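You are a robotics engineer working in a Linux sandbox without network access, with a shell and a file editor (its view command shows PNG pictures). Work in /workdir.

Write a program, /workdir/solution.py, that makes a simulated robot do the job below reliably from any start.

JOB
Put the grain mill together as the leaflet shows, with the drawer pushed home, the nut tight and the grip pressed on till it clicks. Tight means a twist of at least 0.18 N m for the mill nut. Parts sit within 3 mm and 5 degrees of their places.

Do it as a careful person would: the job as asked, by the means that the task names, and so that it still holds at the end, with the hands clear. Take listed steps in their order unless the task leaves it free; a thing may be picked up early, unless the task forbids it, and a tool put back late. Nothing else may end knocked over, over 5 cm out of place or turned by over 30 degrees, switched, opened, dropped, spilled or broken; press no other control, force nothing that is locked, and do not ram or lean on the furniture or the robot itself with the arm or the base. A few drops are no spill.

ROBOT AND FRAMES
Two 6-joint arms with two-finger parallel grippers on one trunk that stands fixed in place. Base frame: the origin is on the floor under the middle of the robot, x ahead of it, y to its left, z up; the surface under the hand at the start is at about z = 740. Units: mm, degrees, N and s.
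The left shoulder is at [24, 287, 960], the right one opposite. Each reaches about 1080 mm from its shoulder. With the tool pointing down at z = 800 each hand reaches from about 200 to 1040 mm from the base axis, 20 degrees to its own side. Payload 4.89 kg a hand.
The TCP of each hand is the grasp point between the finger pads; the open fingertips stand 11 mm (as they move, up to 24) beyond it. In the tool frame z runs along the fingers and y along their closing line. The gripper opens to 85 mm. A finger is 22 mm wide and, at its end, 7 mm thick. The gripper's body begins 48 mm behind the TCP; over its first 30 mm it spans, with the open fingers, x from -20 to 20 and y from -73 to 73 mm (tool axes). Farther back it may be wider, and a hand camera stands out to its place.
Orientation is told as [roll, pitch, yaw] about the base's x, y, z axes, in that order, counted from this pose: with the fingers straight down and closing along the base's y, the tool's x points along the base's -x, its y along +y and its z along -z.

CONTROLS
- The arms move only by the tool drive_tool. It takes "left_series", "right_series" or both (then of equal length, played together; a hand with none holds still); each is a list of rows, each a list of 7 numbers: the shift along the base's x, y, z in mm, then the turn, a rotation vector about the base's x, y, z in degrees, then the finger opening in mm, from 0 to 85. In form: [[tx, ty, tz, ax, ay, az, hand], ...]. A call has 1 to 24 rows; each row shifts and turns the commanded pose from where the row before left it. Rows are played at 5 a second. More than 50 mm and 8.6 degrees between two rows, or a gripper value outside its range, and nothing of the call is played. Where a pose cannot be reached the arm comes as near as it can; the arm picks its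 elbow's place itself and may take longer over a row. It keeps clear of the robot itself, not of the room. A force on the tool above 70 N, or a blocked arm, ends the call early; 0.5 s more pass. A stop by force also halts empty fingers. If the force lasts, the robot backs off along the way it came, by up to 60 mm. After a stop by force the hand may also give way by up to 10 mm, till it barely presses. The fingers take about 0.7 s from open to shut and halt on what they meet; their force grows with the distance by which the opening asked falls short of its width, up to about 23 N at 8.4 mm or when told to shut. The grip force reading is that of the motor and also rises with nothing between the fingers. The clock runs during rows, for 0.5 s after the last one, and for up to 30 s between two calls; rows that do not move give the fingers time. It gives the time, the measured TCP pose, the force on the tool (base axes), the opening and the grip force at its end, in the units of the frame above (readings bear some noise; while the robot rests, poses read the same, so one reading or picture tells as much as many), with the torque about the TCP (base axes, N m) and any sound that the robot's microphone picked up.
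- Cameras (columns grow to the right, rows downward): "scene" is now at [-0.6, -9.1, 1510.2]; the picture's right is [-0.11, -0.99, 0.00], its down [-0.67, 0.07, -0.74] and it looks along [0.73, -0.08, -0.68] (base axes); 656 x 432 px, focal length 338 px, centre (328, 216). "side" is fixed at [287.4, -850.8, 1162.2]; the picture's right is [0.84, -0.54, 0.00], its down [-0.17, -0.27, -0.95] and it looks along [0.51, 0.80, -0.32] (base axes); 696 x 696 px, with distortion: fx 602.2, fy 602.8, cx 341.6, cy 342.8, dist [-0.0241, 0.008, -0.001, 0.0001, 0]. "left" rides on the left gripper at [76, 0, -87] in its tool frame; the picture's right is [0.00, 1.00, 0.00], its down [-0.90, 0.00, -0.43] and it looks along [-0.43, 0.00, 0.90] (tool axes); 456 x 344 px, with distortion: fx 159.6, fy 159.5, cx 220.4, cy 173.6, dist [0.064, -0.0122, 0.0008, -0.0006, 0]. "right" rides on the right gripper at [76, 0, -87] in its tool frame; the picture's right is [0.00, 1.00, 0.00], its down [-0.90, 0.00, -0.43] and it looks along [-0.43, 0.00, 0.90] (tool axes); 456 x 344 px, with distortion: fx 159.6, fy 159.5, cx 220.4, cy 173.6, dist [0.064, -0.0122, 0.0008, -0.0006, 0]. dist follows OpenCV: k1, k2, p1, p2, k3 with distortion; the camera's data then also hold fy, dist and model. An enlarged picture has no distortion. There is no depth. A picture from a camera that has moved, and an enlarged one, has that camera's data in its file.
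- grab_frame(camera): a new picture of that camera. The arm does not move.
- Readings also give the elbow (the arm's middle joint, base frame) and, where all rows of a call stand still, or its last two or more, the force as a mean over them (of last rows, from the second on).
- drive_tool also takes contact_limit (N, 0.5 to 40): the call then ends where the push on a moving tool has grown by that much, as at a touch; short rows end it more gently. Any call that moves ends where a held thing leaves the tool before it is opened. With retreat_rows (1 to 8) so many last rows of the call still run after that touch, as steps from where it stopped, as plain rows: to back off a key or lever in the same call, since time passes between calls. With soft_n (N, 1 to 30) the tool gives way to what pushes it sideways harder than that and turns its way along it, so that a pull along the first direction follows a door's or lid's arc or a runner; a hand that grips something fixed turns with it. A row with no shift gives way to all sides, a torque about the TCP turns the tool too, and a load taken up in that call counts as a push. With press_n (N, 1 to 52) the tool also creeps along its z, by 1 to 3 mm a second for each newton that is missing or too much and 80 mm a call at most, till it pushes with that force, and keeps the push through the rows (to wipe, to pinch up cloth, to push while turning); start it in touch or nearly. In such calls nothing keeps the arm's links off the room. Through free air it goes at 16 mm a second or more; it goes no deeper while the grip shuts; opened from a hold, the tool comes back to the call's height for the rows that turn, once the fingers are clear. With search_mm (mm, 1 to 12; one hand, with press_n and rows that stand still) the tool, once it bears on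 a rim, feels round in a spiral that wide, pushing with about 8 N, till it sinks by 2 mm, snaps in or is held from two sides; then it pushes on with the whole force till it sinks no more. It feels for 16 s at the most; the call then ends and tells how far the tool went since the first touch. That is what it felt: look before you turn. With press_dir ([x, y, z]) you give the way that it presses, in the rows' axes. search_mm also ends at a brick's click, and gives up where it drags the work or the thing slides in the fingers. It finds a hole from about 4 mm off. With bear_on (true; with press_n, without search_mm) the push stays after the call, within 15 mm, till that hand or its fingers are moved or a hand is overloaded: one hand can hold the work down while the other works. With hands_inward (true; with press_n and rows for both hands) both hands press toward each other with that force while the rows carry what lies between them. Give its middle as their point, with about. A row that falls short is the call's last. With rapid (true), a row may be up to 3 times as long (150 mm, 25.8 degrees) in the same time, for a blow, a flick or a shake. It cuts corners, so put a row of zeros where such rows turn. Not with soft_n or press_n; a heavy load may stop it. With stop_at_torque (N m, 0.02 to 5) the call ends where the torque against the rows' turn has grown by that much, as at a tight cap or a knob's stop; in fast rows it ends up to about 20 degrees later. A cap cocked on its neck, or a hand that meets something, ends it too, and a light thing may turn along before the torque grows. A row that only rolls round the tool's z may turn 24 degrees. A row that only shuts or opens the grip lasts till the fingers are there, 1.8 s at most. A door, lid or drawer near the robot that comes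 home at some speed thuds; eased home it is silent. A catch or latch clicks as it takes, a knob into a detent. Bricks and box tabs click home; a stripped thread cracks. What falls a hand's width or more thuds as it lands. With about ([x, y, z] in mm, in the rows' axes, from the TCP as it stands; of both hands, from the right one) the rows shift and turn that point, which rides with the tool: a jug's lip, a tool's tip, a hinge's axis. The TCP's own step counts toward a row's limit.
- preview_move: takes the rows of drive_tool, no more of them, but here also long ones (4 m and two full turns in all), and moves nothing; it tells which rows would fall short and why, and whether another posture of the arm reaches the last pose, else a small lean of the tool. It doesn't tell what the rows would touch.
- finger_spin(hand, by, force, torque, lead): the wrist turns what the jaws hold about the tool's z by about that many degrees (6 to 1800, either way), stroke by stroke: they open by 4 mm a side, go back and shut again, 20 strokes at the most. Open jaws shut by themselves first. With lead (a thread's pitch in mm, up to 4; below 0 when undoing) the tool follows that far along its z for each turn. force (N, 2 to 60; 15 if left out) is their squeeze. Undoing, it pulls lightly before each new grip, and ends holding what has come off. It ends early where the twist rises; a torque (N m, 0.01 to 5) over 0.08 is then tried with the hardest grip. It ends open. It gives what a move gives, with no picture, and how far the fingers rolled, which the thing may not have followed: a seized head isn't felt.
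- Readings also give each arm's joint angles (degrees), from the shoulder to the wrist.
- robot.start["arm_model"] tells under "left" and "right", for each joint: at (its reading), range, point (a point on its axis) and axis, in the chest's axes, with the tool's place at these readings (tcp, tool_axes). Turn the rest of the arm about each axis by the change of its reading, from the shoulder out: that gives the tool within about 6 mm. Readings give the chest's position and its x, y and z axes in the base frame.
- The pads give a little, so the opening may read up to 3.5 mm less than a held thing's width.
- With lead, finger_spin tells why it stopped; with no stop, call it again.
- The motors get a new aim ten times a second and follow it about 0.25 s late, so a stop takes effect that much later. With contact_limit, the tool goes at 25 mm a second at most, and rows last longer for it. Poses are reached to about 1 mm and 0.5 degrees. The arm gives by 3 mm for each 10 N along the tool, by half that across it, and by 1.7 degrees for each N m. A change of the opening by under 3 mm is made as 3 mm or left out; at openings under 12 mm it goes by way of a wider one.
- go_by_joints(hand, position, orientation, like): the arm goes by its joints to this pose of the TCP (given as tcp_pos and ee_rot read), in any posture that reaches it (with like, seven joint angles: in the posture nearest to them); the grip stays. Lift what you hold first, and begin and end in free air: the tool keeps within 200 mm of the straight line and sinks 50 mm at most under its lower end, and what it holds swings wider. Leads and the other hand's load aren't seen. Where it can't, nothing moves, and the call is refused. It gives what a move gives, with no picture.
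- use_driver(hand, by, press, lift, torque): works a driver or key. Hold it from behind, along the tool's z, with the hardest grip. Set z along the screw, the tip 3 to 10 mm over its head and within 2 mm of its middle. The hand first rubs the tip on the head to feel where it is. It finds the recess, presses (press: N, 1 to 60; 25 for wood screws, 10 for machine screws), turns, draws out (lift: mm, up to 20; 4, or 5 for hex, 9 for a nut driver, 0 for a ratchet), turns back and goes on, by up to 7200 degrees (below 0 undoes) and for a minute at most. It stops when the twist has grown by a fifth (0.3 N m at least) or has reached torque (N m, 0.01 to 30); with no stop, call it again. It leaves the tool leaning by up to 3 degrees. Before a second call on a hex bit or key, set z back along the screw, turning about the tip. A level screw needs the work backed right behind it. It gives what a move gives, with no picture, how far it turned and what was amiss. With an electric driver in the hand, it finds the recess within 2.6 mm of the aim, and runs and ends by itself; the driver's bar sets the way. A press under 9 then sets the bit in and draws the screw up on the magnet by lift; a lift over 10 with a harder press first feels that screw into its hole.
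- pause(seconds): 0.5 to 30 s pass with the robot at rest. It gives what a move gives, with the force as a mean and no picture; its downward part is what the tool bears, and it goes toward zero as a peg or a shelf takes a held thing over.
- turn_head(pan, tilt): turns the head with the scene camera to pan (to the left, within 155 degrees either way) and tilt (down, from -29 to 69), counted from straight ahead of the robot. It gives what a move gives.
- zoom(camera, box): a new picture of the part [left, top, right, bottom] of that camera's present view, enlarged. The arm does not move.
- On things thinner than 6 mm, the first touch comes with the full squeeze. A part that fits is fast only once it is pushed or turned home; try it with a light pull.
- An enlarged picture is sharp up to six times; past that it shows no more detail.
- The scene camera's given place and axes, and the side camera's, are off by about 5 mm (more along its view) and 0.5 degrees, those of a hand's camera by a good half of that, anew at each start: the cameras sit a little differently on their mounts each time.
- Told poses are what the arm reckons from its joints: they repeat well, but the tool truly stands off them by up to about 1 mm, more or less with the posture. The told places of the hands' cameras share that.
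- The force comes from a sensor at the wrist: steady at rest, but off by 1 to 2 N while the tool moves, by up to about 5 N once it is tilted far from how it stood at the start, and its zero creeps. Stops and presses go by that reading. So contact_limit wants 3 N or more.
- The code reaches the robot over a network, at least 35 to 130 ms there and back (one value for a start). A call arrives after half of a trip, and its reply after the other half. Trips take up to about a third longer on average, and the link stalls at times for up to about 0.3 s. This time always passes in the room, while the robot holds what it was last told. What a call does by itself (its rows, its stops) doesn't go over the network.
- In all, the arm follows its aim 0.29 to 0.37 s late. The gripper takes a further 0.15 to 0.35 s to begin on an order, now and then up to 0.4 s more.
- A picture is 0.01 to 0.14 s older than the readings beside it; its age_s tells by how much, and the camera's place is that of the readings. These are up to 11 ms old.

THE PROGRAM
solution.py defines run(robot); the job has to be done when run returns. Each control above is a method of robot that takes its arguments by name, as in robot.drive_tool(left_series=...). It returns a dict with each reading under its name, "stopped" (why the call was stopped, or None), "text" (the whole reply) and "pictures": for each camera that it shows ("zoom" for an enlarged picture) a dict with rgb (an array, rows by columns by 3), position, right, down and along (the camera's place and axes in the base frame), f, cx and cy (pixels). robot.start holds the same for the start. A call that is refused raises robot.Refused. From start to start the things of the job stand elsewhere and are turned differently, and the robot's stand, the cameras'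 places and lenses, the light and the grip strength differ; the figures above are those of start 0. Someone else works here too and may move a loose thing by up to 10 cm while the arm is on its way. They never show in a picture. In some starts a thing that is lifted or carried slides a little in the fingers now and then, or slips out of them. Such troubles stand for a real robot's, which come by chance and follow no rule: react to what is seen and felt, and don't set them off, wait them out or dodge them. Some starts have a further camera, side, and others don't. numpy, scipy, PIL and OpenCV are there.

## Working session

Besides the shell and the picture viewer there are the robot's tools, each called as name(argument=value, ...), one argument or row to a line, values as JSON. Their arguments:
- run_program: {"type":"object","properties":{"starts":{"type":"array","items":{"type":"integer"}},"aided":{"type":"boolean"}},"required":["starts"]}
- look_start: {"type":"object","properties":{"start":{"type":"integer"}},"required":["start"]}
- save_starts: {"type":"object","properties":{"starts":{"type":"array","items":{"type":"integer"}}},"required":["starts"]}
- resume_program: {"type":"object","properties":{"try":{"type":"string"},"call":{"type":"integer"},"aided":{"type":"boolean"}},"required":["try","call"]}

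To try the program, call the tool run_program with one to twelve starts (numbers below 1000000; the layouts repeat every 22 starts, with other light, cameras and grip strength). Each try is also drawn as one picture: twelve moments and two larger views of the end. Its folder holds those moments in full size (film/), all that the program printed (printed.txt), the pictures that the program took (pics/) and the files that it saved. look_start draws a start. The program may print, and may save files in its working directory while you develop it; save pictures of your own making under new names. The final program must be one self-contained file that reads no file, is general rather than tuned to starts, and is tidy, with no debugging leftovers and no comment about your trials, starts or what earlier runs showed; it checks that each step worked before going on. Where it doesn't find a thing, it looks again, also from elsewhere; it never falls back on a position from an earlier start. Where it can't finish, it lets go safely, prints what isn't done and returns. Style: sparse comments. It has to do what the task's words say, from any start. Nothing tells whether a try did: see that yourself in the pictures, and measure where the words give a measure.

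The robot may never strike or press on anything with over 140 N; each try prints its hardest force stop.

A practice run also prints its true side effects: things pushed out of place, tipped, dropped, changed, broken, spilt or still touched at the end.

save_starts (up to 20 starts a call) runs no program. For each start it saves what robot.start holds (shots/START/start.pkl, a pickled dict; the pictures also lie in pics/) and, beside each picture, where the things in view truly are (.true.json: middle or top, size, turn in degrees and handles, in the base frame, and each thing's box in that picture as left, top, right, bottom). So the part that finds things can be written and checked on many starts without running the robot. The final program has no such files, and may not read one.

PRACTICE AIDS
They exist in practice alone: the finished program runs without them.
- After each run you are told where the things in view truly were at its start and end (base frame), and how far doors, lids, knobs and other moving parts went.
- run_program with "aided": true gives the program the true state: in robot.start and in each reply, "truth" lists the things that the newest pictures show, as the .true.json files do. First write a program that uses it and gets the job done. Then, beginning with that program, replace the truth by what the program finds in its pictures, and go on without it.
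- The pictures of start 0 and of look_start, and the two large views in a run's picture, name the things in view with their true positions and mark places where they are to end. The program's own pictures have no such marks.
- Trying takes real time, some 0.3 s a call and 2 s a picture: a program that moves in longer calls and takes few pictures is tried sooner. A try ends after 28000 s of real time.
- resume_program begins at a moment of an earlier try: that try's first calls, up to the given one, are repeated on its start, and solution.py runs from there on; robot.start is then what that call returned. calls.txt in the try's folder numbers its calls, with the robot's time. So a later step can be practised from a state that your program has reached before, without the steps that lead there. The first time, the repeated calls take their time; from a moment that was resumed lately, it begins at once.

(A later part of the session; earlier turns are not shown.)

```bash
cd /workdir && cat src/h_job.py src/i_run.py
```

```text
# ---------------------------------------------------------------- the job

PERIOD = {'bed stone': 180, 'runner': 60, 'crank': 360}
# How far above its seat a part may be when the fingers leave it.
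SHORT_OF_SEAT = {'washer': 10.5, 'nut': 9.5, 'grip': 12.0}
DRAWER_AJAR = 43.0
HEX_PLAY = 4.3
PITCH = 1.5
TIGHT = 0.18
TRIES = 8


class Assembler(Worker):
    def draw_near(self):
        """Slides the housing by its shaft to where both hands can work on it from above."""
        mill, relief = self.poses['housing'], self.relief('housing')
        boards = [T[0, 3] for name, T in self.poses.items() if name.startswith('board')]
        wanted = np.clip(min(boards, default=mill[0, 3]) - 200, 620, 690) - mill[0, 3]
        if wanted > -40:
            return
        rim = apply(mill, [(x, y, 4) for x, y in rounded_square(84.7, 18)])
        rim = np.concatenate([np.linspace(a, b, 12) for a, b in zip(rim, np.roll(rim, 1, 0))])
        moves = [np.array([wanted * share, side, 0]) for share in (1, 0.8, 0.6, 0.4) for side in range(-60, 61, 10)]
        rooms = [relief.room(np.vstack(rim + np.linspace(0.15, 1, 12)[:, None, None] * move), 0) for move in moves]
        _, move, room = best_of(((room >= 5, -move[0], room, -abs(mill[1, 3] + move[1]) - 2 * abs(move[1])), move, room)
                                for move, room in zip(moves, rooms))
        log('move', move, room)  # DEV
        grasps = [g._replace(cost=g.cost + 12 * (1 - abs(unit(move) @ (mill @ g.frame)[:3, 1]))) for g in SHAFT_GRASPS]
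        hand, grasp = self.plan('housing', Way(grasps, np.array([shift(*move) @ mill]), -move / 2))
        if hand is None or room < 2:
            return
        hand.set_fingers(grasp.opening)
        hand.travel(mill @ grasp.frame @ shift(z=-70))
        if fit(SHAPES['housing'], mill, hand.view_of(apply(mill, SHAPES['housing'].cloud)), (2, 2, 1, 0.02, 0.02, 1),
               (2, 1.2, 0.8), self.things('housing'))[1] < SEEN:
            raise Setback('the housing is not where it was')
        self.close_on(hand, 'housing', grasp)
        start = hand.pose
        hand.feel(move, 32, 5)
        self.note('housing', shift(*hand.pose[:3, 3] - start[:3, 3]) @ mill)
        hand.withdraw(grasp.opening, 70)
        self.measure(hand, 'housing', shift(z=60) @ hand.pose, apply(self.poses['housing'], SHAFT_TIP.cloud))

    def seat(self, name):
        mill = self.poses['housing']
        if name == 'crank':
            return mill @ SEATS[name] @ turn('z', wrap(twist_between(mill, self.poses['runner'])[2], 60))
        if name == 'grip':
            return mill @ turn('z', twist_between(mill, self.poses['crank'])[2]) @ SEATS[name]
        return mill @ SEATS[name]

    def way_in(self, name):
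        seat = self.seat(name)
        if name == 'drawer':
            return Way(GRASPS[name], np.array([seat @ shift(y=-DRAWER_AJAR)]), seat[:3, 1] * (DRAWER_AJAR - 105))
        ends = np.array([seat @ turn('z', a) for a in range(0, 360, PERIOD.get(name, 20))])
        return Way(GRASPS[name], ends, UP * (self.tip_height(name) + 25 - seat[2, 3]), 9.0 * (name == 'washer'))

    def tip_height(self, name):
        """The height of the shaft's or pin's tip that the part has to pass."""
        if name == 'grip':
            return self.poses['crank'][2, 3] + PIN_TIP.high[2]
        return self.poses['housing'][2, 3] + SHAFT_TOP

    def bring(self, name):
        """Gets a part into a hand, in a grasp from which it can be fitted."""
        inspected = False
        for _ in range(7):
            self.require(name)
            inspected |= name in self.unsure
            hand = self.take(name, self.way_in(name), slot=name == 'bed stone')
            if hand:
                return hand
            if inspected:
                self.set_aside(name)
            else:
                self.unsure.add(name)
        raise Setback(f'no grasp suits the {name}')

    def measure(self, hand, name, pose, focus):
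        """Measures the housing, or the crank on it, from two places near a pose; returns close views of the focus."""
        shape, known = SHAPES[name], self.poses[name]
        small = hand.holds in ('washer', 'nut')
        radii = (75, 90) if small else (40, 75)
        poses = [shift(*offset + UP * 12) @ pose for radius in radii for offset in ring(radius, 8)]
        stances = self.stances(hand, poses, focus, self.things())
        if not stances:
            raise Setback(f'there is no room to look at the {name}')

        def merit(pair):
            (sight, first), (other_sight, second) = pair
            over_hopper = small and distance((first + second) / 2, pose) < 62
            return (sight + other_sight + min(distance(first, second), 90) / 150 - over_hopper
                    - distance(first, hand.pose) / 3000 - distance(second, pose) / 500)

        wide, close = [], []
        for _, T in max(itertools.product(stances, stances), key=merit):
            hand.travel(T)
            wide += hand.view_of(apply(known, shape.cloud))
            close += hand.view_of(focus, 16)
        arguments = wide, (5, 5, 0.7, 0.03, 0.03, 3), (4, 3, 2, 1.2, 0.7), self.things(name)
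        found, share = fit(shape, known, *arguments)
        if share < 0.6:
            found, share = best_fit(shape, [found] + [known @ turn('z', a) for a in (-12, 12, -24, 24)], *arguments)
        log('mill', name, round(share, 2), (found[:3, 3] - known[:3, 3]).round(1), round(twist_between(known, found)[2], 1), err(name, found))  # DEV
        snap('mill', wide + close, [(shape, found)])  # DEV
        if share < SEEN:
            raise Setback(f'the {name} is not where it was')
        self.note(name, found)
        return close

    def present(self, hand):
        """Carries the held part before its place and measures both; returns the pose in which the part is to end."""
        name, way = hand.holds, self.way_in(hand.holds)
        k, rise = self.best_end(hand, way), UP * (30 if name == 'drawer' else 0)
        base, tip = ('crank', PIN_TIP) if name == 'grip' else ('housing', SHAFT_TIP)
        focus = [(x, -50, z) for x in (-44, 44) for z in (15, 40, 68)] if name == 'drawer' else tip.cloud
        before = shift(*way.back + rise) @ way.ends[k] @ inverse(hand.hold)
        views = self.measure(hand, base, before, apply(self.poses[base], focus))
        end = self.way_in(name).ends[k]
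        if name == 'crank':
            starts = [self.poses['runner'] @ turn('z', a) for a in (0, -10, 10, -20, 20, 30)]
            found, share = best_fit(HEX, starts, views, (1, 1, 0.5, 0.01, 0.01, 4), (1.2, 0.7, 0.4), self.things())
            log('hex', round(share, 2), round(twist_between(self.poses['runner'], found)[2], 1), err('runner', found))  # DEV
            snap('hex', views, [(HEX, found)])  # DEV
            self.poses['runner'] = self.poses['runner'] @ turn('z', twist_between(self.poses['runner'], found)[2])
            end = self.seat(name)
        if name != 'drawer':
            found, share = fit(tip, self.poses[base], views, (1.5, 1.5, 0.7, 0.01, 0.01, 0.01), (1.2, 0.7, 0.4, 0.25),
                               self.things(base))
            log('tip', round(share, 2), (found - self.poses[base])[:3, 3].round(2))  # DEV
            if share > SEEN:
                self.note(base, found)
                end[:3, 3] = apply(found, (CRANK_THROW, 0, 8) if name == 'grip' else SEATS[name][:3, 3])
        hand.travel(shift(*way.back + rise) @ end @ inverse(hand.hold))
        self.check_load(hand)
        return end

    def confirm(self, hand, name, end):
        """Looks whether a part that was let go sits as meant."""
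        shape, self.poses[name], meant = SHAPES[name], end, inverse(self.poses['housing']) @ end
        points = apply(end, shape.cloud[shape.cloud[:, 1] < 0] if name == 'drawer' else shape.cloud)
        views = self.measure(hand, 'housing', shift(z=20) @ hand.pose, points)
        end = self.poses['housing'] @ meant
        if name == 'drawer':
            starts, spread = [end @ shift(y=-y) for y in (0, 5, 10, 15, 20)], (1, 3, 0.01, 0.01, 0.01, 1)
        else:
            starts = [shift(z=4) @ end] + [end @ turn('z', a) for a in (range(-21, 22, 7) if name == 'crank' else (0,))]
            spread = (1.5, 1.5, 2, 1, 1, 0.01 if name in ROUND else 4)
        found, share = best_fit(shape, starts, views, spread, (2, 1.2, 0.7, 0.5), self.things(name), end[:3, :3])
        off, tilt = (inverse(end) @ found)[:3, 3], angle_between(found[:3, 2], UP)
        log('confirm', name, round(share, 2), off.round(1), round(tilt, 1), round(twist_between(end, found)[2], 1), err(name, found))  # DEV
        snap('confirm_' + name, views, [(shape, found)])  # DEV
        if share < SEEN or np.linalg.norm(off) > 3 or tilt > 4.5:
            self.poses[name] = found
            self.unsure.add(name)
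            raise Setback(f'the {name} does not sit in its place')
        self.poses[name] = end @ turn('z', twist_between(end, found)[2])

    def lose(self, name, how, seen_last):
        """A part that goes missing over its seat is sought there first."""
        if name == PARTS[len(self.fitted)] != 'drawer' and name not in self.lost:
            off = (seen_last - self.seat(name))[:3, 3]
            if np.hypot(*off[:2]) < (25 if name == 'hopper' else 7):
                self.poses[name], self.lost[name] = shift(*-off) @ seen_last, [seen_last[:3, 3]]
                self.unsure.add(name)
                raise Setback(f'the {name} {how}')
        super().lose(name, how, seen_last)

    def engaged(self, name):
        """Whether a part is already in its opening, on its thread or on its pin."""
        if name not in self.poses:
            return False
        off = inverse(self.seat(name)) @ self.poses[name]
        return (np.abs(off[:3, 3]) < ((5, 66, 5) if name == 'drawer' else (5, 5, 14))).all() and off[2, 2] > 0.97

    def fit_drawer(self):
        if not self.engaged('drawer'):
            self.slide_in(self.bring('drawer'))
        self.push_drawer()

    def slide_in(self, hand):
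        """Takes the height from a touch on the base plate, then tries the opening straight on and to either side."""
        end, back = self.present(hand), self.way_in('drawer').back
        start = shift(*back) @ end @ inverse(hand.hold)
        hand.settle(shift(z=4) @ start)
        if hand.feel(UP * -9, 3, 0.5):
            start[2, 3] = hand.pose[2, 3]
        log('drawer height', (start - shift(*back) @ end @ inverse(hand.hold))[2, 3].round(1))  # DEV
        for side in (0, 1.4, -1.4, 2.8, -2.8):
            before = shift(*end[:3, 0] * side + UP * 0.6) @ start
            hand.settle(before)
            hand.feel(-back, 6, 3)
            if distance(hand.pose, shift(*-back) @ before) < 18:
                return self.let_go(hand, 8)
            hand.follow([before], 10)
        raise Setback('the drawer does not slide in')

    def push_with(self, pushes, back, name):
        """The hand and the pose, of those given, in which shut fingers push most easily, coming from `back`."""
        relief, costs = self.relief(name), []
        for hand in self.hands:
            roll = np.nan_to_num(np.abs(hand.arm.joints(pushes) - hand.arm.joints(hand.pose))[:, 5])
            strain = hand.strain(pushes, relief, [0]) + hand.strain(shift(*back) @ pushes, relief, [0])
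            costs.append(strain + hand.parked + roll / 300)
        if np.isinf(np.min(costs)):
            raise Setback('there is no room to push')
        h, k = np.unravel_index(np.argmin(costs), np.shape(costs))
        self.hands[h].set_fingers(0)
        return self.hands[h], pushes[k]

    def push_drawer(self):
        home = self.seat('drawer')
        back = home[:3, 1] * ((inverse(home) @ self.poses['drawer'])[1, 3] - 12)
        pushes = np.array([home @ shift(0, -38, 21) @ turn('z', a) @ DOWN @ shift(z=-fingertip(0)) for a in (90, -90)])
        hand, push = self.push_with(pushes, back, 'drawer')
        hand.travel(shift(*back - push[:3, 2] * 45) @ push)
        hand.follow([shift(*back) @ push], 5, contact_limit=5)
        hand.feel(-back + home[:3, 1] * 6, 7, 1.5)
        log('pushed', (inverse(home) @ (hand.pose - push))[:3, 3].round(1))  # DEV
        hand.slide(home[:3, 1] * -15)
        hand.withdraw(60, 70)
        self.confirm(hand, 'drawer', home)

    def thread(self, hand, end):
        """Passes the held part over the shaft or pin and down to its seat; if that fails, lifts it off again."""
        name, goal = hand.holds, end @ inverse(hand.hold)
        above = shift(z=self.tip_height(name) + 4 - end[2, 3]) @ goal
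        hand.settle(above)
        height, stalls = np.inf, 0
        while stalls < 2:
            before, height = height, hand.sink(goal[2, 3] - 3) - 3
            log('bears', name, (hand.pose - goal)[:3, 3].round(1), hand.read('force'))  # DEV
            if height >= SHORT_OF_SEAT.get(name, 2.0):
                self.check_load(hand)
                height = (hand.pose @ hand.hold - end)[2, 3]
            if height < SHORT_OF_SEAT.get(name, 2.0):
                return True
            slid = end @ inverse(hand.hold)
            if distance(slid, goal) > 3 or np.linalg.norm(twist_between(slid, goal)) > 5:
                break
            stalls += before - height < 1.5
            if stalls and name == 'crank':
                wiggle = [np.r_[0, 0, 0, 0, 0, a] for a in [1.5] * 5 + [-1.5] * 10 + [1.5] * 5]
                hand.rows(wiggle, press_n=3, press_dir=[0, 0, -1])
            if stalls < 2:
                hand.rows([np.zeros(6)], press_n=5, search_mm=3, press_dir=[0, 0, -1])
                hand.slide(UP * 1.5)
        hand.slide(UP * (self.tip_height(name) + 24 - (hand.pose @ hand.hold)[2, 3]), 5)
        return False

    def set_on(self, name):
        """Brings a part and sets it on the shaft or pin; returns the hand that still holds it, and its seat."""
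        hand = self.bring(name)
        for _ in range(3):
            end = self.present(hand)
            if self.thread(hand, end):
                return hand, end
        raise Setback(f'the {name} does not go on')

    def fit_on_shaft(self, name):
        hand, end = self.set_on(name)
        self.let_go(hand)
        self.confirm(hand, name, end)
        if name == 'crank':
            self.aim_crank()

    def aim_crank(self):
        """Turns the crank by its pin until it points as on the leaflet; it swings past by the hexagon's play, so
        that the runner comes along."""
        for tolerance in (1.8, 2.2, 2.6, 3):
            goal = self.poses['housing'] @ SEATS['crank']
            spin = twist_between(self.poses['crank'], goal)[2]
            if abs(spin) < tolerance:
                return
            spin = np.clip(spin, -60, 60)
            angles = [*np.linspace(0, spin + np.sign(spin) * HEX_PLAY, 13)[1:], spin + np.sign(spin) * HEX_PLAY, spin]
            arc_of = [nudged(np.eye(4), np.r_[0, 0, 0, UP * a], goal[:3, 3]) for a in angles]
            hand, grasp = self.plan('crank', Way(PIN_GRASPS, arc_of[-1:] @ self.poses['crank'], UP * 30))
            if hand is None:
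                break
            hand.set_fingers(grasp.opening)
            hand.travel(self.poses['crank'] @ grasp.frame @ shift(z=-45))
            self.close_on(hand, 'crank', grasp)
            start = hand.pose
            hand.follow(arc_of @ start, 12, contact_limit=10)
            turned = self.poses['crank'] @ turn('z', twist_between(start, hand.pose)[2])
            hand.withdraw(grasp.opening)
            self.confirm(hand, 'crank', turned)
        raise Setback('the crank does not point as on the leaflet')

    def fit_nut(self):
        if self.engaged('nut'):
            hand, grasp = self.plan('nut', self.way_in('nut'))
            if hand is None:
                raise Setback('the nut cannot be reached')
            hand.set_fingers(grasp.opening)
            nut = self.poses['nut']
            self.measure(hand, 'housing', nut @ grasp.frame @ shift(z=-45), apply(nut, SHAPES['nut'].cloud))
            self.poses['nut'] = self.seat('nut') @ shift(z=2)
            hand.travel(self.poses['nut'] @ grasp.frame @ shift(z=-45))
            self.close_on(hand, 'nut', grasp)
        else:
            hand, self.poses['nut'] = self.set_on('nut')
            hand.holds = None
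        self.tighten(hand)
        self.confirm(hand, 'nut', self.seat('nut'))

    def tighten(self, hand):
        """Spins the nut down, then turns it on in small steps until the wrist reads a lasting twist."""
        seat, twist, stopped = self.seat('nut'), 0.0, None
        for _ in range(5):
            stopped = stopped or self.call('finger_spin', hand=hand.side, by=720, lead=PITCH, torque=0.3)['stopped']
            hand.opening = hand.width
            log('spun', stopped, self.reading.get('fingers rolled'), (hand.pose - seat)[:3, 3].round(1), hand.read('ee_rot'))  # DEV
        for _ in range(3):
            if twist < 1.6 * TIGHT:
                twist = max(twist, self.wrench(hand, seat))
        hand.slide(UP * 40)
        if twist < 1.25 * TIGHT:
            self.unsure.add('nut')
            raise Setback('the nut is not tight')

    @staticmethod
    def wrench(hand, seat):
        """One slow stroke on the nut; returns the greatest twist that it bore at rest."""
        grasps, twists = np.array([seat @ g.frame for g in GRASPS['nut']]), [0.0]
        roll = hand.arm.joints(grasps)[:, 5]
        hand.follow(hand.sweep(hand.pose, grasps[np.nanargmin(np.abs(roll) + 20 * grasps[:, 2, 3])], 45))
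        zero = hand.read('moment')[2]
        hand.set_fingers(0)
        while len(twists) < 24 and twists[-1] < 1.6 * TIGHT:
            hand.rows([np.r_[0, 0, 0, 0, 0, -2.5], np.zeros(6)])
            twists.append(hand.read('moment')[2] - zero)
        hand.set_fingers(46)
        log('twists', np.array(twists).round(2))  # DEV
        return max(twists)

    def fit_grip(self):
        if not self.engaged('grip'):
            hand, end = self.set_on('grip')
            self.sounds = ''
            self.let_go(hand)
        self.press_grip(self.seat('grip'))

    def press_grip(self, end):
        """Presses on the grip's top with shut fingers, harder and harder until it clicks."""
        top = end @ shift(z=SHAPES['grip'].high[2])
        pushes = np.array([top @ turn('z', a) @ DOWN @ shift(z=-fingertip(0)) for a in range(0, 360, 30)])
        hand, push = self.push_with(pushes, UP * 40, 'grip')
        hand.travel(shift(z=40) @ push)
        hand.settle(shift(z=SHORT_OF_SEAT['grip'] + 6) @ push)
        hand.feel(UP * -(SHORT_OF_SEAT['grip'] + 10), 4)
        for force in (10, 14, 18, 22, 27, 33, 40):
            if 'snap' in self.sounds or hand.pose[2, 3] < push[2, 3] - 14:
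                break
            hand.rows([np.zeros(6)] * 10, press_n=force)
            log('press', force, (hand.pose - push)[:3, 3].round(1), hand.read('force'), self.sounds)  # DEV
        hand.slide(UP * 12, 3)
        hand.withdraw(60, 35)
        if 'snap' not in self.sounds:
            self.unsure.add('grip')
            raise Setback('the grip did not click')
        self.confirm(hand, 'grip', end)

    def fit_part(self, name):
        if name in self.unsure and name in self.poses:
            self.inspect(name)
        special = {'drawer': self.fit_drawer, 'nut': self.fit_nut, 'grip': self.fit_grip}
        special.get(name, partial(self.fit_on_shaft, name))()
        self.fitted.append(name)

    def take_hopper_off(self):
        for part in ('washer', 'crank', 'hopper'):
            if part in self.poses and np.hypot(*(self.poses[part] - self.poses['housing'])[:2, 3]) < 6:
                self.set_aside(part)

    def uncover(self, name):
        """Gets at a small part that has fallen into the hopper or lies under its rim, and sets it aside."""
        del self.fitted[PARTS.index('hopper'):]
        self.poses.pop(name, None)
        self.lost[name] = [self.poses['housing'][:3, 3]]
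        with contextlib.suppress(Setback):
            self.persist(self.take_hopper_off)
            self.persist(self.set_aside, name)

    def clear_hands(self):
        for hand in sorted(self.hands, key=lambda hand: hand.parked):
            if hand.holds:
                self.put_down(hand)
            hand.park()

    def stand_back(self):
        """Ends with both hands empty and away from the work, as far as that can be done."""
        for _ in range(3):
            try:
                return self.clear_hands()
            except self.troubles as setback:
                print(f'Setback: {setback}.')
        for hand in self.hands:
            if hand.holds:
                with contextlib.suppress(*self.troubles):
                    hand.sink(TABLE)
                    self.let_go(hand)

    def persist(self, step, *arguments):
        """Does a step; after a setback it empties the hands, looks over the table again and starts the step anew."""
        for attempt in range(TRIES):
            try:
                if attempt:
                    self.clear_hands()
                if attempt and step != self.explore:
                    self.survey()
                return step(*arguments)
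            except self.troubles as setback:
                print(f'Setback: {setback}.')
                if not isinstance(setback, Setback): import traceback; log(traceback.format_exc())  # DEV
                log('SETBACK', setback); save_state(self, 'setback'); snap('setback', min(self.hands, key=lambda h: h.parked).tiles(), [])  # DEV
        raise Setback('too many setbacks')

    def assemble(self):
        self.persist(self.explore)
        self.persist(self.draw_near)
        self.fit_rest(['washer', 'nut'])

    def fit_rest(self, small):
        while len(self.fitted) < len(PARTS):
            name = PARTS[len(self.fitted)]
            save_state(self, 'before_' + name.replace(' ', '_'))  # DEV
            try:
                self.persist(self.fit_part, name)
            except Setback:
                if name not in small or self.engaged(name):
                    raise
                small.remove(name)
                self.uncover(name)
def run(robot):
    cell = Assembler(robot)
    try:
        cell.assemble()
    except Setback:
        print('Not done:', ', '.join(name for name in PARTS if name not in cell.fitted))
    cell.stand_back()
```

```bash
cd /workdir && cat src/cc_find.py src/ee_grasp.py src/b_parts.py
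```

```text
# ---------------------------------------------------------------- finding things

# Warmth, greenness, lightness and grain of each paint against the table top: usual values, and how far they stray.
PAINTS = {'board': ((-0.2, 0.01, -0.63, 0.03), (0.09, 0.025, 0.35, 0.15)),
          'brass': ((1.05, 0.33, -0.6, 0.2), (0.4, 0.14, 0.8, 0.4)),
          'cream': ((0.125, 0.045, -0.3, 0.07), (0.08, 0.022, 0.5, 0.2)),
          'granite': ((0.045, -0.01, -0.45, 0.18), (0.1, 0.03, 0.45, 0.07)),
          'iron': ((-0.07, 0.043, -1.0, 0.1), (0.1, 0.025, 0.45, 0.3)),
          'paper': ((0.0, -0.01, 0.0, 0.05), (0.1, 0.04, 0.4, 0.3)),
          'steel': ((-0.05, -0.01, -0.3, 0.2), (0.1, 0.03, 0.7, 0.25)),
          'wood': ((0.48, 0.05, -0.5, 0.08), (0.16, 0.06, 0.7, 0.3)),
          'dark': ((0.0, 0.0, -2.0, 0.2), (1.0, 1.0, 1.0, 1.0))}
EDGE_BINS = 12


def blurred(image, sigma):
    return cv2.GaussianBlur(image.astype(np.float32), (0, 0), sigma)


def as_bytes(shares):
    return (shares * 255).astype(np.uint8)


class Overview(View):
    """Pictures from one place, joined as if taken straight down, with maps of edges and of each paint."""

    def __init__(self, views, extent=480.0):
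        eye = views[0].pose[:3, 3]
        frame, f = shift(*eye) @ turn('x', 180), eye[2] - TABLE
        maps, corners = [], []
        for v in views:
            lens = np.array([[v.f, 0, v.centre[0]], [0, v.f, v.centre[1]], [0, 0, 1]])
            maps.append(lens @ v.pose[:3, :3].T @ frame[:3, :3])
            rays = np.array([(x, y, 1) for x in (0, v.width) for y in (0, v.height)]) @ np.linalg.inv(maps[-1]).T
            corners.append(np.clip(f * rays[:, :2] / np.maximum(rays[:, 2:], 0.05), -extent, extent))
        low, size = np.vstack(corners).min(0), np.ceil(np.ptp(np.vstack(corners), axis=0)).astype(int) + 1
        to_ray = np.array([[1 / f, 0, low[0] / f], [0, 1 / f, low[1] / f], [0, 0, 1]])
        total, weight = np.zeros((size[1], size[0], 3), np.float32), np.full((size[1], size[0]), 1e-6, np.float32)
        for v, M in zip(views, maps):
            share = np.minimum(cv2.distanceTransform(v.clear_pixels(), cv2.DIST_L2, 3), 30)
            warp = partial(cv2.warpPerspective, M=M @ to_ray, dsize=tuple(size),
                           flags=cv2.INTER_LINEAR | cv2.WARP_INVERSE_MAP)
            share, rgb = warp(share), warp(blurred(v.rgb, max(0.3, 0.35 * v.f / f)))
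            total, weight = total + rgb * share[..., None], weight + share
        self.valid = cv2.erode((weight > 0.5).astype(np.uint8), np.ones((7, 7), np.uint8), borderValue=0) > 0
        cx, cy = -low - PIXEL_SHIFT
        picture = dict(rgb=(total / weight[..., None]).astype(np.uint8), f=f, cx=cx, cy=cy, position=eye,
                       right=frame[:3, 0], down=frame[:3, 1], along=frame[:3, 2])
        super().__init__(picture, 'down', {'down': np.eye(4)})
        self.edges = self.edge_maps()
        self.blank = cv2.distanceTransform((~self.valid | (self.edges.max(0) < 50)).astype(np.uint8), cv2.DIST_L2, 3)
        self.paints, self.cover = self.paint_maps(), None

    def within(self, uv, margin=3):
        return super().within(uv, margin) & self.valid[self.index(uv)]

    def paint_maps(self):
        logs = np.log(blurred(self.rgb, 1.0) + 4)
        light = logs.mean(2)
        table = np.median(logs[self.valid & (light > np.percentile(light[self.valid], 45))], 0)
        bare = (self.valid & (self.blank > 25) & (np.abs(light - table.mean()) < 0.4))[::4, ::4]
        cast = blurred((logs[::4, ::4] - table) * bare[..., None], 30) / (blurred(bare, 30) + 0.01)[..., None]
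        r, g, b = np.moveaxis(logs - table - cv2.resize(cast, light.shape[::-1]), 2, 0)
        grain = np.sqrt(np.maximum(blurred(light ** 2, 3) - blurred(light, 3) ** 2, 0))
        traits = r - b, g - (r + b) / 2, (r + g + b) / 3, grain
        return np.stack([as_bytes((1 + sum(((t - m) / s) ** 2 for t, m, s in zip(traits, *paint)) / 6) ** -3)
                         for paint in PAINTS.values()])

    def edge_maps(self):
        xx = yy = xy = 0
        grey = self.tone.mean(2)
        for layer in [grey] + [self.tone[..., k] - grey for k in range(3)]:
            gx, gy = (cv2.Sobel(layer, cv2.CV_32F, *d, scale=1 / 8) for d in ((1, 0), (0, 1)))
            xx, yy, xy = xx + blurred(gx * gx, 1), yy + blurred(gy * gy, 1), xy + blurred(gx * gy, 1)
        maps = []
        for a in np.arange(EDGE_BINS, dtype=np.float32) * 2 * np.pi / EDGE_BINS:
            along = np.maximum((xx - yy) * np.cos(a) + 2 * xy * np.sin(a), 0) / (xx + yy + FAINT_EDGE ** 2)
            maps.append(as_bytes(blurred(cv2.dilate(along ** 2, np.ones((3, 3), np.uint8)), 1.3)))
        return np.stack(maps)

    def screen(self, things, paint):
        """Notes how high the known things stand at each pixel: endlessly high where they could pass for the paint."""
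        eye, cover = self.pose[:3, 3], np.where(self.valid, -np.inf, np.inf).astype(np.float32)
        for shape, pose in things:
            tris, normals = apply(pose, shape.tris), shape.normals @ pose[:3, :3].T
            depth = np.einsum('ij,ij->i', normals, eye - tris[:, 0])
            corners = np.round(self.pixels(self.local(tris))).astype(np.int32)
            faces = np.full(cover.shape, -1, np.int32)
            for k in sorted(np.flatnonzero(depth > 0), key=tris[..., 2].max(1).__getitem__):
                cv2.fillConvexPoly(faces, corners[k], int(k))
            at = np.nonzero(faces >= 0)
            k, rays = faces[at], np.c_[(self.centre - np.c_[at[::-1]]) / self.f * [1, -1], np.ones(len(at[0]))]
            height = eye[2] - depth[k] / np.maximum((normals[k] * rays).sum(1), 1e-3)
            height = np.clip(height, tris[k, :, 2].min(1), tris[k, :, 2].max(1))
            cover[at] = np.maximum(cover[at], np.where(np.isin(shape.paint, (paint, 'paper'))[k], np.inf, height))
        self.cover = cv2.dilate(cover, np.ones((3, 3), np.uint8))

    def spots(self, paint, height, step, radius):
        """Grid cells over the table where the paint shows at that height, with edges nearby."""
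        shows = (self.paints[list(PAINTS).index(paint)] > 100) & (self.cover < TABLE) & (self.blank < radius)
        rows, columns = np.nonzero(shows[::2, ::2])
        rays = (2 * np.c_[columns, rows] - self.centre) / self.f * [1, -1]
        return np.round((self.pose[:2, 3] + rays * (self.pose[2, 3] - height)) / step).astype(int)

    def tally(self, shape, rest, places):
        """Paint found, paint in sight, edges found and edges in sight, with the shape at each of the places."""
        R, eye = rest[:3, :3], (self.pose[:3, 3] - places).astype(np.float32)

        def look(points):
            rays = points.astype(np.float32) - eye[:, None]
            at = self.index(np.float32(self.centre) + rays[..., :2] / rays[..., 2:] * np.float32([-self.f, self.f]))
            return at, rays, rays[..., 2] + np.float32(self.pose[2, 3]) > self.cover[at]

        def facing(points, normals):
            return np.maximum(unit(eye) @ normals.T, 0) * (eye @ normals.T > (points * normals).sum(1))

        skin, dots = shape.exposed(rest)
        points, normals = apply(rest, shape.skin[skin]), shape.normals[shape.skin_face[skin]] @ R.T
        at, _, free = look(points)
        weight = free * facing(points, normals) / len(skin)
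        paints = np.array([list(PAINTS).index(p) for p in shape.paint[shape.skin_face[skin]]])
        result = [(self.paints[(paints, *at)] * weight).sum(1) / 255, weight.sum(1)]

        points, t = apply(rest, shape.dots[dots]), (shape.tangents[dots] @ R.T).astype(np.float32)
        at, rays, free = look(points)
        sides = shape.sides[dots] @ R.T
        grazing = np.abs(unit(eye) @ sides.mean(1).T) < 0.3
        fronting = facing(points, sides[:, 0]) + facing(points, sides[:, 1]) > 0
        weight = free * np.where(shape.sharp[dots], fronting, grazing) / len(dots)
        run = t[:, :2] - rays[..., :2] * t[:, 2:] / rays[..., 2:]
        bins = np.round(np.arctan2(run[..., 0], run[..., 1]) * EDGE_BINS / np.pi).astype(int) % EDGE_BINS
        return np.array(result + [(self.edges[(bins, *at)] * weight).sum(1) / 255, weight.sum(1)])

    def paint_shown(self, shape, pose, others):
        """How much of the shape's surface is in sight, and how much of that has the right paint."""
        q, normals = self.local(apply(pose, shape.skin[:500])), shape.normals[shape.skin_face[:500]] @ pose[:3, :3].T
        area = -np.einsum('ij,ij->i', unit(q), normals @ self.pose[:3, :3])
        index = np.flatnonzero((area > 0.1) & self.within(self.pixels(q)))
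        index = index[~hidden(self.pose, q[index], [(shape, pose), *others])]
        paints = np.array([list(PAINTS).index(p) for p in shape.paint[shape.skin_face[index]]], int)
        right = self.paints[(paints, *self.index(self.pixels(q[index])))] / 255
        return np.array([right @ area[index], area[index].sum()]) / len(q)


def resting(shape, attitude):
    return shift(z=-apply(attitude, shape.tris.reshape(-1, 3))[:, 2].min()) @ attitude


# How each thing is sought: the paint that gives it away, that paint's height and its distance from the thing's
# anchor, the turns to try, and the anchor.
Look = namedtuple('Look', 'paint height reach turns anchor')
ON_FLOOR = (4, 4, 0.05, 0.02, 0.02, 4)
LOOKS = {'board': Look('board', 8, 40, range(0, 180, 4), (0, 0, 0)),
         'housing': Look('wood', 80, 40, range(0, 360, 6), (0, 0, 0)),
         'leaflet': Look('iron', 45, 20, range(-120, -59, 2), (121, -76, 0)),
         'hopper': Look('cream', 70, 20, [0], (0, 0, 47)),
         'drawer': Look('wood', 30, 15, range(0, 360, 6), (0, 45, 26)),
         'runner': Look('granite', 24, 12, [0, 20, 40], (0, 0, 10)),
         'bed stone': Look('granite', 24, 6, [0], (0, 0, 10)),
         'crank': Look('iron', 20, 6, range(0, 360, 5), (-48, 0, 5)),
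         'nut': Look('brass', 20, 6, [0], (0, 0, 8)),
         'grip': Look('wood', 24, 6, range(0, 360, 20), (0, 0, 25)),
         'washer': Look('steel', 16, 6, [0], (0, 0, 2))}


def turns_for(name, attitude, step):
    return [0] if name in ROUND and abs(attitude[2, 2]) > 0.99 else range(0, 360, step)


def judge(shape, pose, overviews, others, spread):
    """Fits a guess to the overviews; returns how well paint and edges agree, and the pose."""
    pose, share = fit(shape, pose, overviews, spread, (3.5, 2.2, 1.4), others)
    right, seen = sum(o.paint_shown(shape, pose, others) for o in overviews)
    return np.sqrt(right / (seen + 0.02)) * share, pose


def screened(overviews, others, paint):
    for o in overviews:
        o.screen([(shape, pose) for shape, pose in others if shape.high[2] > 2 * BOARD], paint)


def agreement(shape, rest, places, overviews):
    """How well the paint and how well the edges agree, with the shape at each of the places."""
    chunks = np.array_split(places, len(places) // 1500 + 1)
    right, seen, found, edges = np.hstack([sum(o.tally(shape, rest, c) for o in overviews) for c in chunks])
    return np.sqrt(right / (seen + 0.1)), found / (edges + 0.1)


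def best_guesses(shape, rests, places, overviews, keep):
    """Those pairs of a turn and a place that agree best with the overviews and differ from each other."""
    table = np.array([np.prod(agreement(shape, rest, places, overviews), 0) for rest in rests])
    guesses = []
    for k in np.argsort(-table, axis=None)[:3000]:
        guess = shift(*places[k % len(places)]) @ rests[k // len(places)]
        if all(distance(guess, T) > 7 or np.linalg.norm(twist_between(guess, T)) > 45 for T in guesses):
            guesses.append(guess)
            if len(guesses) == keep:
                break
    return guesses


def search(name, overviews, others, allowed, lie=0):
    """The pose of a thing that agrees best with the overviews, and how well. `others` bear it or hide it; `lie`
    picks one of its attitudes."""
    shape, look, attitude = SHAPES[name], LOOKS[name], ATTITUDES.get(name, [np.eye(4)])[lie]
    if lie:
        look = look._replace(reach=look.reach + 10, turns=turns_for(name, attitude, 8))
    step = 3.0 if shape.radius < 40 else 6.0 if name == 'board' else 4.0
    screened(overviews, others, look.paint)
    cells = np.vstack([o.spots(look.paint, TABLE + look.height, step, shape.radius) for o in overviews])
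    if not len(cells):
        return 0.0, None
    pad = int(look.reach / step)
    grid = np.zeros(np.ptp(cells, axis=0) + 2 * pad + 1, np.uint8)
    grid[tuple((cells - cells.min(0) + pad).T)] = 1
    cells = np.argwhere(Relief.widened(grid, pad)) + cells.min(0) - pad
    floor = Relief(others)
    places = np.c_[cells * step, floor.under(cells * step)]
    if shape.radius < 110:
        overhanging = np.c_[cells * step, floor.wide[-1][floor.cells(places)]]
        places = np.unique(np.vstack([places, overhanging]).round(1), axis=0)
    places = places[(places[:, 2] < TABLE + 3 * BOARD) & allowed(places)]
    if not len(places):
        return 0.0, None
    rests = [turn('z', a) @ resting(shape, attitude @ inverse(shift(*look.anchor))) for a in look.turns]
    if len(places) * len(rests) > 30000 and np.ptp(look.turns) > 90:
        rough = np.max([agreement(shape, rest, places, overviews)[0] for rest in rests[::len(rests) // 8]], 0)
        places = places[np.argsort(-rough)[:900]]
    guesses = best_guesses(shape, rests, places, overviews, 6)
    score, pose = best_of(judge(shape, T, overviews, others, ON_FLOOR) for T in guesses)
    if shape.radius < 110:
        for start in (pose, shift(z=5) @ pose):
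            askew, other = judge(shape, start, overviews, others, (4, 4, 2, 3, 3, 4))
            if askew > 1.12 * score:
                score, pose = askew / 1.12, other
    return score, pose


def rummage(name, overviews, others, allowed, near):
    """Like `search`, for a part near a point that may lie any way up, also on or against other things."""
    shape, look, rng = SHAPES[name], LOOKS[name], np.random.default_rng(0)
    screened(overviews, others, look.paint)
    grid = np.moveaxis(np.mgrid[-220:221:4, -220:221:4, 2:210:4], 0, -1).reshape(-1, 3) + (*near[:2], TABLE)
    grid = grid[allowed(grid)]
    shown, seen, size = 0, 0, min(shape.radius, 20 if name == 'crank' else 50)
    for o in overviews:
        at = o.index(o.pixels(o.local(grid)))
        paint = blurred(o.paints[list(PAINTS).index(look.paint)] * (o.cover < np.inf) * (o.blank < size), size / 2.5)
        shown, seen = shown + paint[at] * (grid[:, 2] > o.cover[at]), seen + (grid[:, 2] > o.cover[at])
    grid, places = grid[np.argsort(-shown / (seen + 1))[:20000]], []
    while len(grid) and len(places) < 60:
        places.append(grid[0])
        grid = grid[np.linalg.norm(grid - grid[0], axis=1) > size / 2]
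    places = np.array(places)
    overviews = sorted(overviews, key=lambda o: -o.within(o.pixels(o.local(places))).sum())[:5]
    spins = Rotation.random(300 if name in (*ROUND, 'runner') else 2500, 0).as_rotvec(degrees=True)
    rests = [nudged(np.eye(4), np.r_[0, 0, 0, spin]) @ inverse(shift(*look.anchor)) for spin in spins]
    guesses = best_guesses(shape, rests, places, overviews, 24)
    cube = np.array([*itertools.product((-1, 0, 1), repeat=3)])
    for scale, keep in ((1, 16), (0.7, 12), (0.45, 8), (0.3, 6)):
        for k, T in enumerate(guesses):
            middle, spins = apply(T, shape.middle), np.vstack([np.zeros(3), rng.normal(0, 9 * scale, (20, 3))])
            rests = [shift(*-middle) @ nudged(T, np.r_[0, 0, 0, spin], middle) for spin in spins]
            guesses[k] = best_guesses(shape, rests, middle + cube * scale * (2 + size / 6), overviews, 1)[0]
        guesses = sorted(guesses, key=lambda T: -np.prod(agreement(shape, T, np.zeros((1, 3)), overviews)))[:keep]
    results = [judge(shape, T, overviews, others, (4, 4, 4, 5, 5, 5)) for T in guesses]
    return best_of((score * (apply(T, shape.cloud)[:, 2].min() > TABLE - 6), T) for score, T in results)


def shade(view, points):
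    uv = view.pixels(view.local(points)).astype(np.float32)
    return np.log(cv2.remap(view.tone.mean(2), uv.reshape(len(uv), -1, 2), None, cv2.INTER_LINEAR,
                            borderMode=cv2.BORDER_REPLICATE)).reshape(uv.shape[:-1])


def furrows_aligned(pose, views):
    """The bed stone's pose, turned so that its furrows match (they repeat every 30 degrees), and their contrast."""
    def lines(*offsets):
        line = [(x, y, 20) for x in np.linspace(9, 24, 12) for y in offsets]
        return np.concatenate([apply(turn('z', a), line) for a in range(0, 360, 30)])

    poses = np.array([pose @ turn('z', a) for a in np.arange(-15, 15, 0.5)])
    lands, furrows = placed(poses, lines(3.6, 6.1)), placed(poses, lines(4.5, 5.2))
    contrast = sum(shade(view, lands).mean(1) - shade(view, furrows).mean(1) for view in views)
    return poses[np.argmax(contrast)], contrast.max() / len(views)


def notch_evidence(pose, view, others):
    """For each of the six ways the slot may run: how much darker its mouth is than the stone, and how well it shows."""
    def wall(places):
        return np.array([(np.sqrt(29.1 ** 2 - y ** 2), y, z) for y, z in places])

    inside = wall(itertools.product(np.linspace(-2.7, 2.7, 7), (1.6, 2.3, 3, 3.7)))
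    around_it = wall([*itertools.product((-5, -4.4, 4.4, 5), (1.5, 2.5, 3.5, 4.5)),
                      *itertools.product(np.linspace(-4, 4, 9), (5.6, 6.2))])
    in_front = others + view.blockers
    dark, shown = np.zeros(6), np.zeros(6)
    for k in range(12):
        T = pose @ turn('z', 30 * k)
        q = view.local(apply(T, around_it))
        facing = unit(view.pose[:3, 3] - apply(T, (29, 0, 2))) @ T[:3, 0]
        if facing > 0.3 and view.within(view.pixels(q)).all() and not hidden(view.pose, q, in_front).any():
            tries = np.array([T @ turn('z', a) @ shift(z=z) for a in (-1.2, 0, 1.2) for z in (-0.6, 0, 0.6)])
            stone = np.percentile(shade(view, placed(tries, around_it)), 25, 1)
            mouth = np.percentile(shade(view, placed(tries, inside)), 75, 1)
            dark[k % 6], shown[k % 6] = (stone - mouth).max(), facing
    return dark, shown
# ---------------------------------------------------------------- grasps

Grasp = namedtuple('Grasp', 'frame settled width opening cost')


def pinches(sites, width, gap, leans, depths, sides=(0,), cost=0.0, best_lean=0, per_lean=1 / 15):
    """Grasps that close along each site's y: leaning about that line, tipped across it, and with the fingertips
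    some depth beyond the site. A tipped grasp settles into the square one when the fingers close."""
    for site, lean, side, depth in itertools.product(sites, leans, sides, depths):
        tool = turn('y', lean) @ DOWN @ shift(z=depth - fingertip(width))
        yield Grasp(site @ turn('x', side) @ tool, site @ tool, width, min(85, width + gap),
                    cost + abs(abs(lean) - best_lean) * per_lean + abs(side) / 3 + (max(depths) - depth) / 6)


def around(site, step=20):
    return [turn('z', a) @ site for a in range(0, 360, step)]


def both_ways(site):
    return [site, site @ turn('z', 180)]


TIPPED = (0, -6, 6, -12, 12)
GRASPS = {
    'drawer': [*pinches([T for x in (-23, 23) for T in both_ways(shift(x, -3.8, 33))], 7.6, 18, (0,), (9,), TIPPED),
               *pinches(both_ways(shift(0, -3.8, 46)), 7.6, 18, (0, -12, 12, -24, 24, -36, 36), (7.3,), TIPPED, 4)],
    'bed stone': [*pinches(around(turn('z', 15) @ shift(z=16), 30), 58, 20, (-40, 43), (8,), best_lean=43),
                  *pinches(around(shift(z=16), 30), 58, 20, (-40, 43), (8,), cost=1.5, best_lean=43)],
    'runner': [*pinches(around(shift(z=58)), 23.6, 24, (0, -12, 12, -24, 24, -36, 36), (18,))],
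    'hopper': [*pinches([T for site in both_ways(shift(0, 51, 87)) for T in around(site)], 4.5, 20,
                        (0, -10, 10, -20, 20), (7, 10))],
    'crank': [grasp for spin, width, cost in ((26, 31, 0), (-26, 31, 0), (0, 33.5, 2))
              for grasp in pinches(both_ways(shift(z=4) @ turn('z', spin)), width, 18, range(-30, 31, 10),
                                   (1, 3, 6, 9, 11), range(-15, 16, 5), cost)],
    'washer': [*pinches(around(shift(z=1.9), 15), 25.6, 16, (0, -10, 10), (5.5, 8.5)),
               *pinches(around(shift(z=1.9), 15), 25.6, 12, (0, -10, 10), (-1.5, 0.5), (0, -8, 8, -16, 16), cost=3)],
    'nut': [*pinches(around(shift(z=10.6)), 30, 18, (0,), (3, 5, 7, 9))],
    'grip': [*pinches(both_ways(shift(z=29)), 30, 18, [a for b in range(30, 100, 8) for a in (b, -b)], (6, 9, 12),
                      best_lean=50)]}
PIN_GRASPS = [*pinches(both_ways(shift(CRANK_THROW, 0, 22)), 7.2, 24, (0, -15, 15, -30, 30), (6,))]
SHAFT_GRASPS = [*pinches(around(shift(z=112), 10), 7.8, 34, (-42, 42), (12,), best_lean=42)]


def spare(sites, width, gap, least, most, depths):
    leans = [sign * lean for lean in range(least, most + 1, 10) for sign in (1, -1)]
    return [*pinches(sites, width, gap, leans, depths, cost=1, per_lean=0)]


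# Grasps that only serve to set a part aside or to turn it over.
SPARE_GRASPS = {
    'drawer': spare([T for x in (-55, 55) for T in both_ways(shift(x, -3.8, 22))], 7.6, 18, 180, 180, (12,))
    + spare([T for x in (-39.7, 39.7) for T in both_ways(shift(x, 45, 36) @ turn('z', 90))], 4.8, 20, 0, 50, (9,)),
    'bed stone': spare(around(shift(z=6)) + around(shift(z=14)), 58, 16, 0, 180, (7,)),
    'runner': spare(around(shift(z=50)), 23.6, 20, 40, 100, (10,)),
    'hopper': spare(around(shift(z=24)), 76.2, 9, 70, 180, (9,)),
    'crank': spare(both_ways(shift(z=4)), 33.2, 14, 120, 180, (4, 8)),
    'washer': spare(around(shift(z=1.9)), 25.6, 14, 40, 140, (6,)),
    'nut': spare(around(shift(z=7)) + around(shift(z=11)), 30, 14, 10, 180, (3, 7)),
    'grip': spare(around(shift(z=29)), 30, 18, 20, 60, (8,))}


@lru_cache(None)
def all_grasps(name):
    """Every grasp of a part, and for tight corners variations of them: off centre, with the fingers barely open."""
    usual, rng, tight = GRASPS[name] + SPARE_GRASPS[name], np.random.default_rng(0), []
    for k in rng.integers(len(usual), size=4000):
        g, (spin, x, z, lean) = usual[k], rng.uniform((-10, -6, -2, -5), (10, 6, 1, 5))
        spin, off = turn('z', spin * (name in ROUND)), shift(x, 0, z) @ turn('y', lean)
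        opening = min(g.opening, g.width + 8)
        tight.append(Grasp(spin @ g.frame @ off, spin @ g.settled @ off, g.width, opening, g.cost + 8))
    return usual + tight
# ---------------------------------------------------------------- the things on the table (mm)

TABLE = 740.0
BOARD = 8.0
SHAFT_TOP = 203.0
CRANK_THROW = 85.0


def housing_shape():
    s = Shape().prism(rounded_square(84.7, 18), 0, 13.5, 'iron')
    s.wall([(-54.7, -49.3), (-43.3, -49.3), (-43.3, 48), (43.3, 48), (43.3, -49.3), (54.7, -49.3), (54.7, 60),
            (-54.7, 60)], 13.5, 70, 'wood', (True, False))
    s.box(-58.6, 58.6, -51, 62.6, 70, 80.8, 'wood')
    s.lathe([(33.4, 80.8), (33.4, 83.8), (0, 83.8)], 'steel', 48).box(-25.8, 25.8, -1.9, 1.9, 83.8, 87.6, 'steel')
    return s.lathe([(3.9, 83.8), (3.9, SHAFT_TOP - 1.1), (2.8, SHAFT_TOP), (0, SHAFT_TOP)], 'steel', 16).done(2.5)


def drawer_shape():
    s = Shape().box(-51.6, 51.6, -7.6, 0, 0, 52.4, 'wood').box(-39, 39, 89.3, 93.5, 0, 49.8, 'wood')
    s.prism([(37.3, 0), (42.1, 0), (42.1, 91), (39.5, 93.5), (37.3, 93.5)], 0, 51.7, 'wood')
    s.prism([(-37.3, 93.5), (-39.5, 93.5), (-42.1, 91), (-42.1, 0), (-37.3, 0)], 0, 51.7, 'wood')
    s.box(-37.3, 37.3, 0, 89.3, 0, 4, 'wood', (False, False))
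    s.at(shift(z=27.8) @ turn('x', 90))
    return s.lathe([(4.5, 7.6), (4.5, 15.2), (8.5, 17), (8.5, 27), (0, 27)], 'brass', 20).done(2.5)


def bed_shape():
    return Shape().lathe([(4.4, 0), (29, 0), (29, 20), (4.4, 20), (4.4, 0)], 'granite', 48).done()


def hex_shape():
    s = Shape().wall(hexagon(17.1, 30), 75.5, 83, 'steel')
    for a, b in zip(hexagon(17.1, 30), hexagon(17.1, 90)):
        s.face([(*np.multiply(a, 0.46), 83), (*a, 83), (*b, 83), (*np.multiply(b, 0.46), 83)], 'steel')
    return s


def runner_shape():
    s = hex_shape().lathe([(4.5, 0), (29, 0), (29, 19.6), (11.8, 19.6), (11.8, 74.3), (10.8, 75.5), (8, 75.5)],
                          ['granite'] * 3 + ['steel'] * 3, 48)
    return s.lathe([(5.2, 83.02), (4.5, 83.02), (4.5, 0), (5.2, -0.02)], 'dark', 20).done()


def hopper_shape():
    profile = [(34.5, 0), (38.1, 0), (38.1, 46.2), (26.4, 53.2), (52.7, 76), (52.7, 92), (53.2, 92.1), (53.2, 94.3),
               (49, 94.3), (49, 76.2), (18.9, 52.2), (18.9, 48), (34.5, 42), (34.5, 0)]
    return Shape().lathe(profile, ['cream'] * 6 + ['iron'] * 2 + ['cream'] * 5, 48).done(2.5)


def crank_shape():
    hub = arc(0, 0, 16.6, 44, 141, 9)
    side = arc(CRANK_THROW, 0, 11.1, 0, 131, 9) + hub + [(-29.7, 10.5)]
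    outline = side + [(x, -y) for x, y in side[:0:-1]]
    s = Shape().wall(outline, 0, 7.8, 'iron').wall(hexagon(17.5, 30)[::-1], 0, 7.8, 'iron')
    pieces = [arc(CRANK_THROW, 0, 11.1, 0, 345, 24), [(8.8, -11.6), (78, -8.4), (78, 8.4), (8.8, 11.6)],
              rectangle(-30, -8.8, -10.5, 10.5)]
    for a in (30, 90, 210, 270):
        pieces.append(arc(0, 0, 10.1, a + 60, a, 2) + arc(0, 0, 16.6, a, a + 60, 5))
    for piece in pieces:
        s.face([(*p, 7.8) for p in piece], 'iron').face([(*p, 0) for p in piece[::-1]], 'iron')
    s.at(shift(-47.8)).lathe([(0, 0), (20.8, 0), (20.8, 10.2), (0, 10.2)], 'iron')
    return s.at(shift(CRANK_THROW)).lathe([(3.6, 7.8), (3.6, 28.8), (2.6, 29.8), (0, 29.8)], 'steel', 16).done()


def washer_shape():
    return Shape().lathe([(4.25, 0), (12.8, 0), (12.8, 3.8), (4.25, 3.8), (4.25, 0)], 'steel').done()


def nut_shape():
    profile = [(4.2, 0), (9.1, 0), (9.1, 3.2), (14.8, 5.5), (14.8, 14.8), (14.2, 16), (4.2, 16), (4.2, 0)]
    return Shape().lathe(profile, 'brass').done()


def grip_shape():
    profile = [(0, 20), (3.9, 20), (3.9, 0), (8.5, 0), (10.2, 9.7), (14, 22.7), (15.1, 30.9), (12.1, 38.4), (0, 41.5)]
    return Shape().lathe(profile, 'wood').done()


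def rests_shape():
    s = Shape()
    for x, y, half_x, half_y in ((29, 84.5, 4.5, 24.5), (-88, 84.5, 4.5, 24.5), (69.5, 0, 4, 15)):
        s.box(x - half_x, x + half_x, y - half_y, y + half_y, BOARD, 2 * BOARD, 'board')
    return s.done()


def leaflet_shape():
    s = Shape().box(-210, 210, -96, 96.5, 0, 5, 'paper', (False, False)).at(shift(0, -99, 6) @ turn('x', -30.6))
    for z in range(0, 300, 10):
        s.face([(x, 0, h) for x, h in rectangle(-210, 210, z, z + 10)], 'paper')
    s.face([(x, -0.1, z) for x, z in rectangle(87, 154.5, 10.5, 79)], 'iron')
    lines = [((-203, 96), (203, 96)), ((-203, 183), (203, 183)), ((-101.5, 9), (-101.5, 183)), ((49, 9), (49, 96))]
    for corners in (rectangle(-210, 210, 0, 300), rectangle(87, 154.5, 10.5, 79)):
        lines += zip(corners, corners[1:] + corners[:1])
    front = np.array([0.0, -1.0, 0.0])
    for a, b in lines:
        s.edge((a[0], 0, a[1]), (b[0], 0, b[1]), front, front)
    return s.done(6)


SHAPES = {'housing': housing_shape(), 'drawer': drawer_shape(), 'bed stone': bed_shape(), 'runner': runner_shape(),
          'hopper': hopper_shape(), 'crank': crank_shape(), 'washer': washer_shape(), 'nut': nut_shape(),
          'grip': grip_shape(), 'rests': rests_shape(), 'leaflet': leaflet_shape(),
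          'board': Shape().box(-120, 120, -130, 130, 0, BOARD, 'board').done(4)}
ROUND = ('bed stone', 'hopper', 'washer', 'nut', 'grip')
# The ways in which each part can rest on a level floor, the usual one first.
ATTITUDES = {name: [turn('y', tilt) for tilt in tilts] for name, tilts in
             {'bed stone': (0, 90, 180), 'runner': (0, 90, 107), 'hopper': (0, 79, 180), 'crank': (0, 187.4),
              'washer': (0, 90), 'nut': (0, 44, 90, 180), 'grip': (78, 0), 'drawer': (0, 180)}.items()}
ATTITUDES['drawer'] += [turn('y', 90) @ turn('z', -6), turn('y', -90) @ turn('z', 6), turn('x', -90)]
HEX = hex_shape().done(0.7)
SHAFT_TIP = Shape().at(shift(z=SHAFT_TOP)).lathe([(3.9, -14), (3.9, -1.1), (2.8, 0), (0, 0)], 'steel', 32).done(0.7)
PIN_TIP = Shape().at(shift(CRANK_THROW)).lathe([(3.6, 8), (3.6, 28.3), (2.4, 29.9), (0, 29.9)], 'steel', 32).done(0.7)
```

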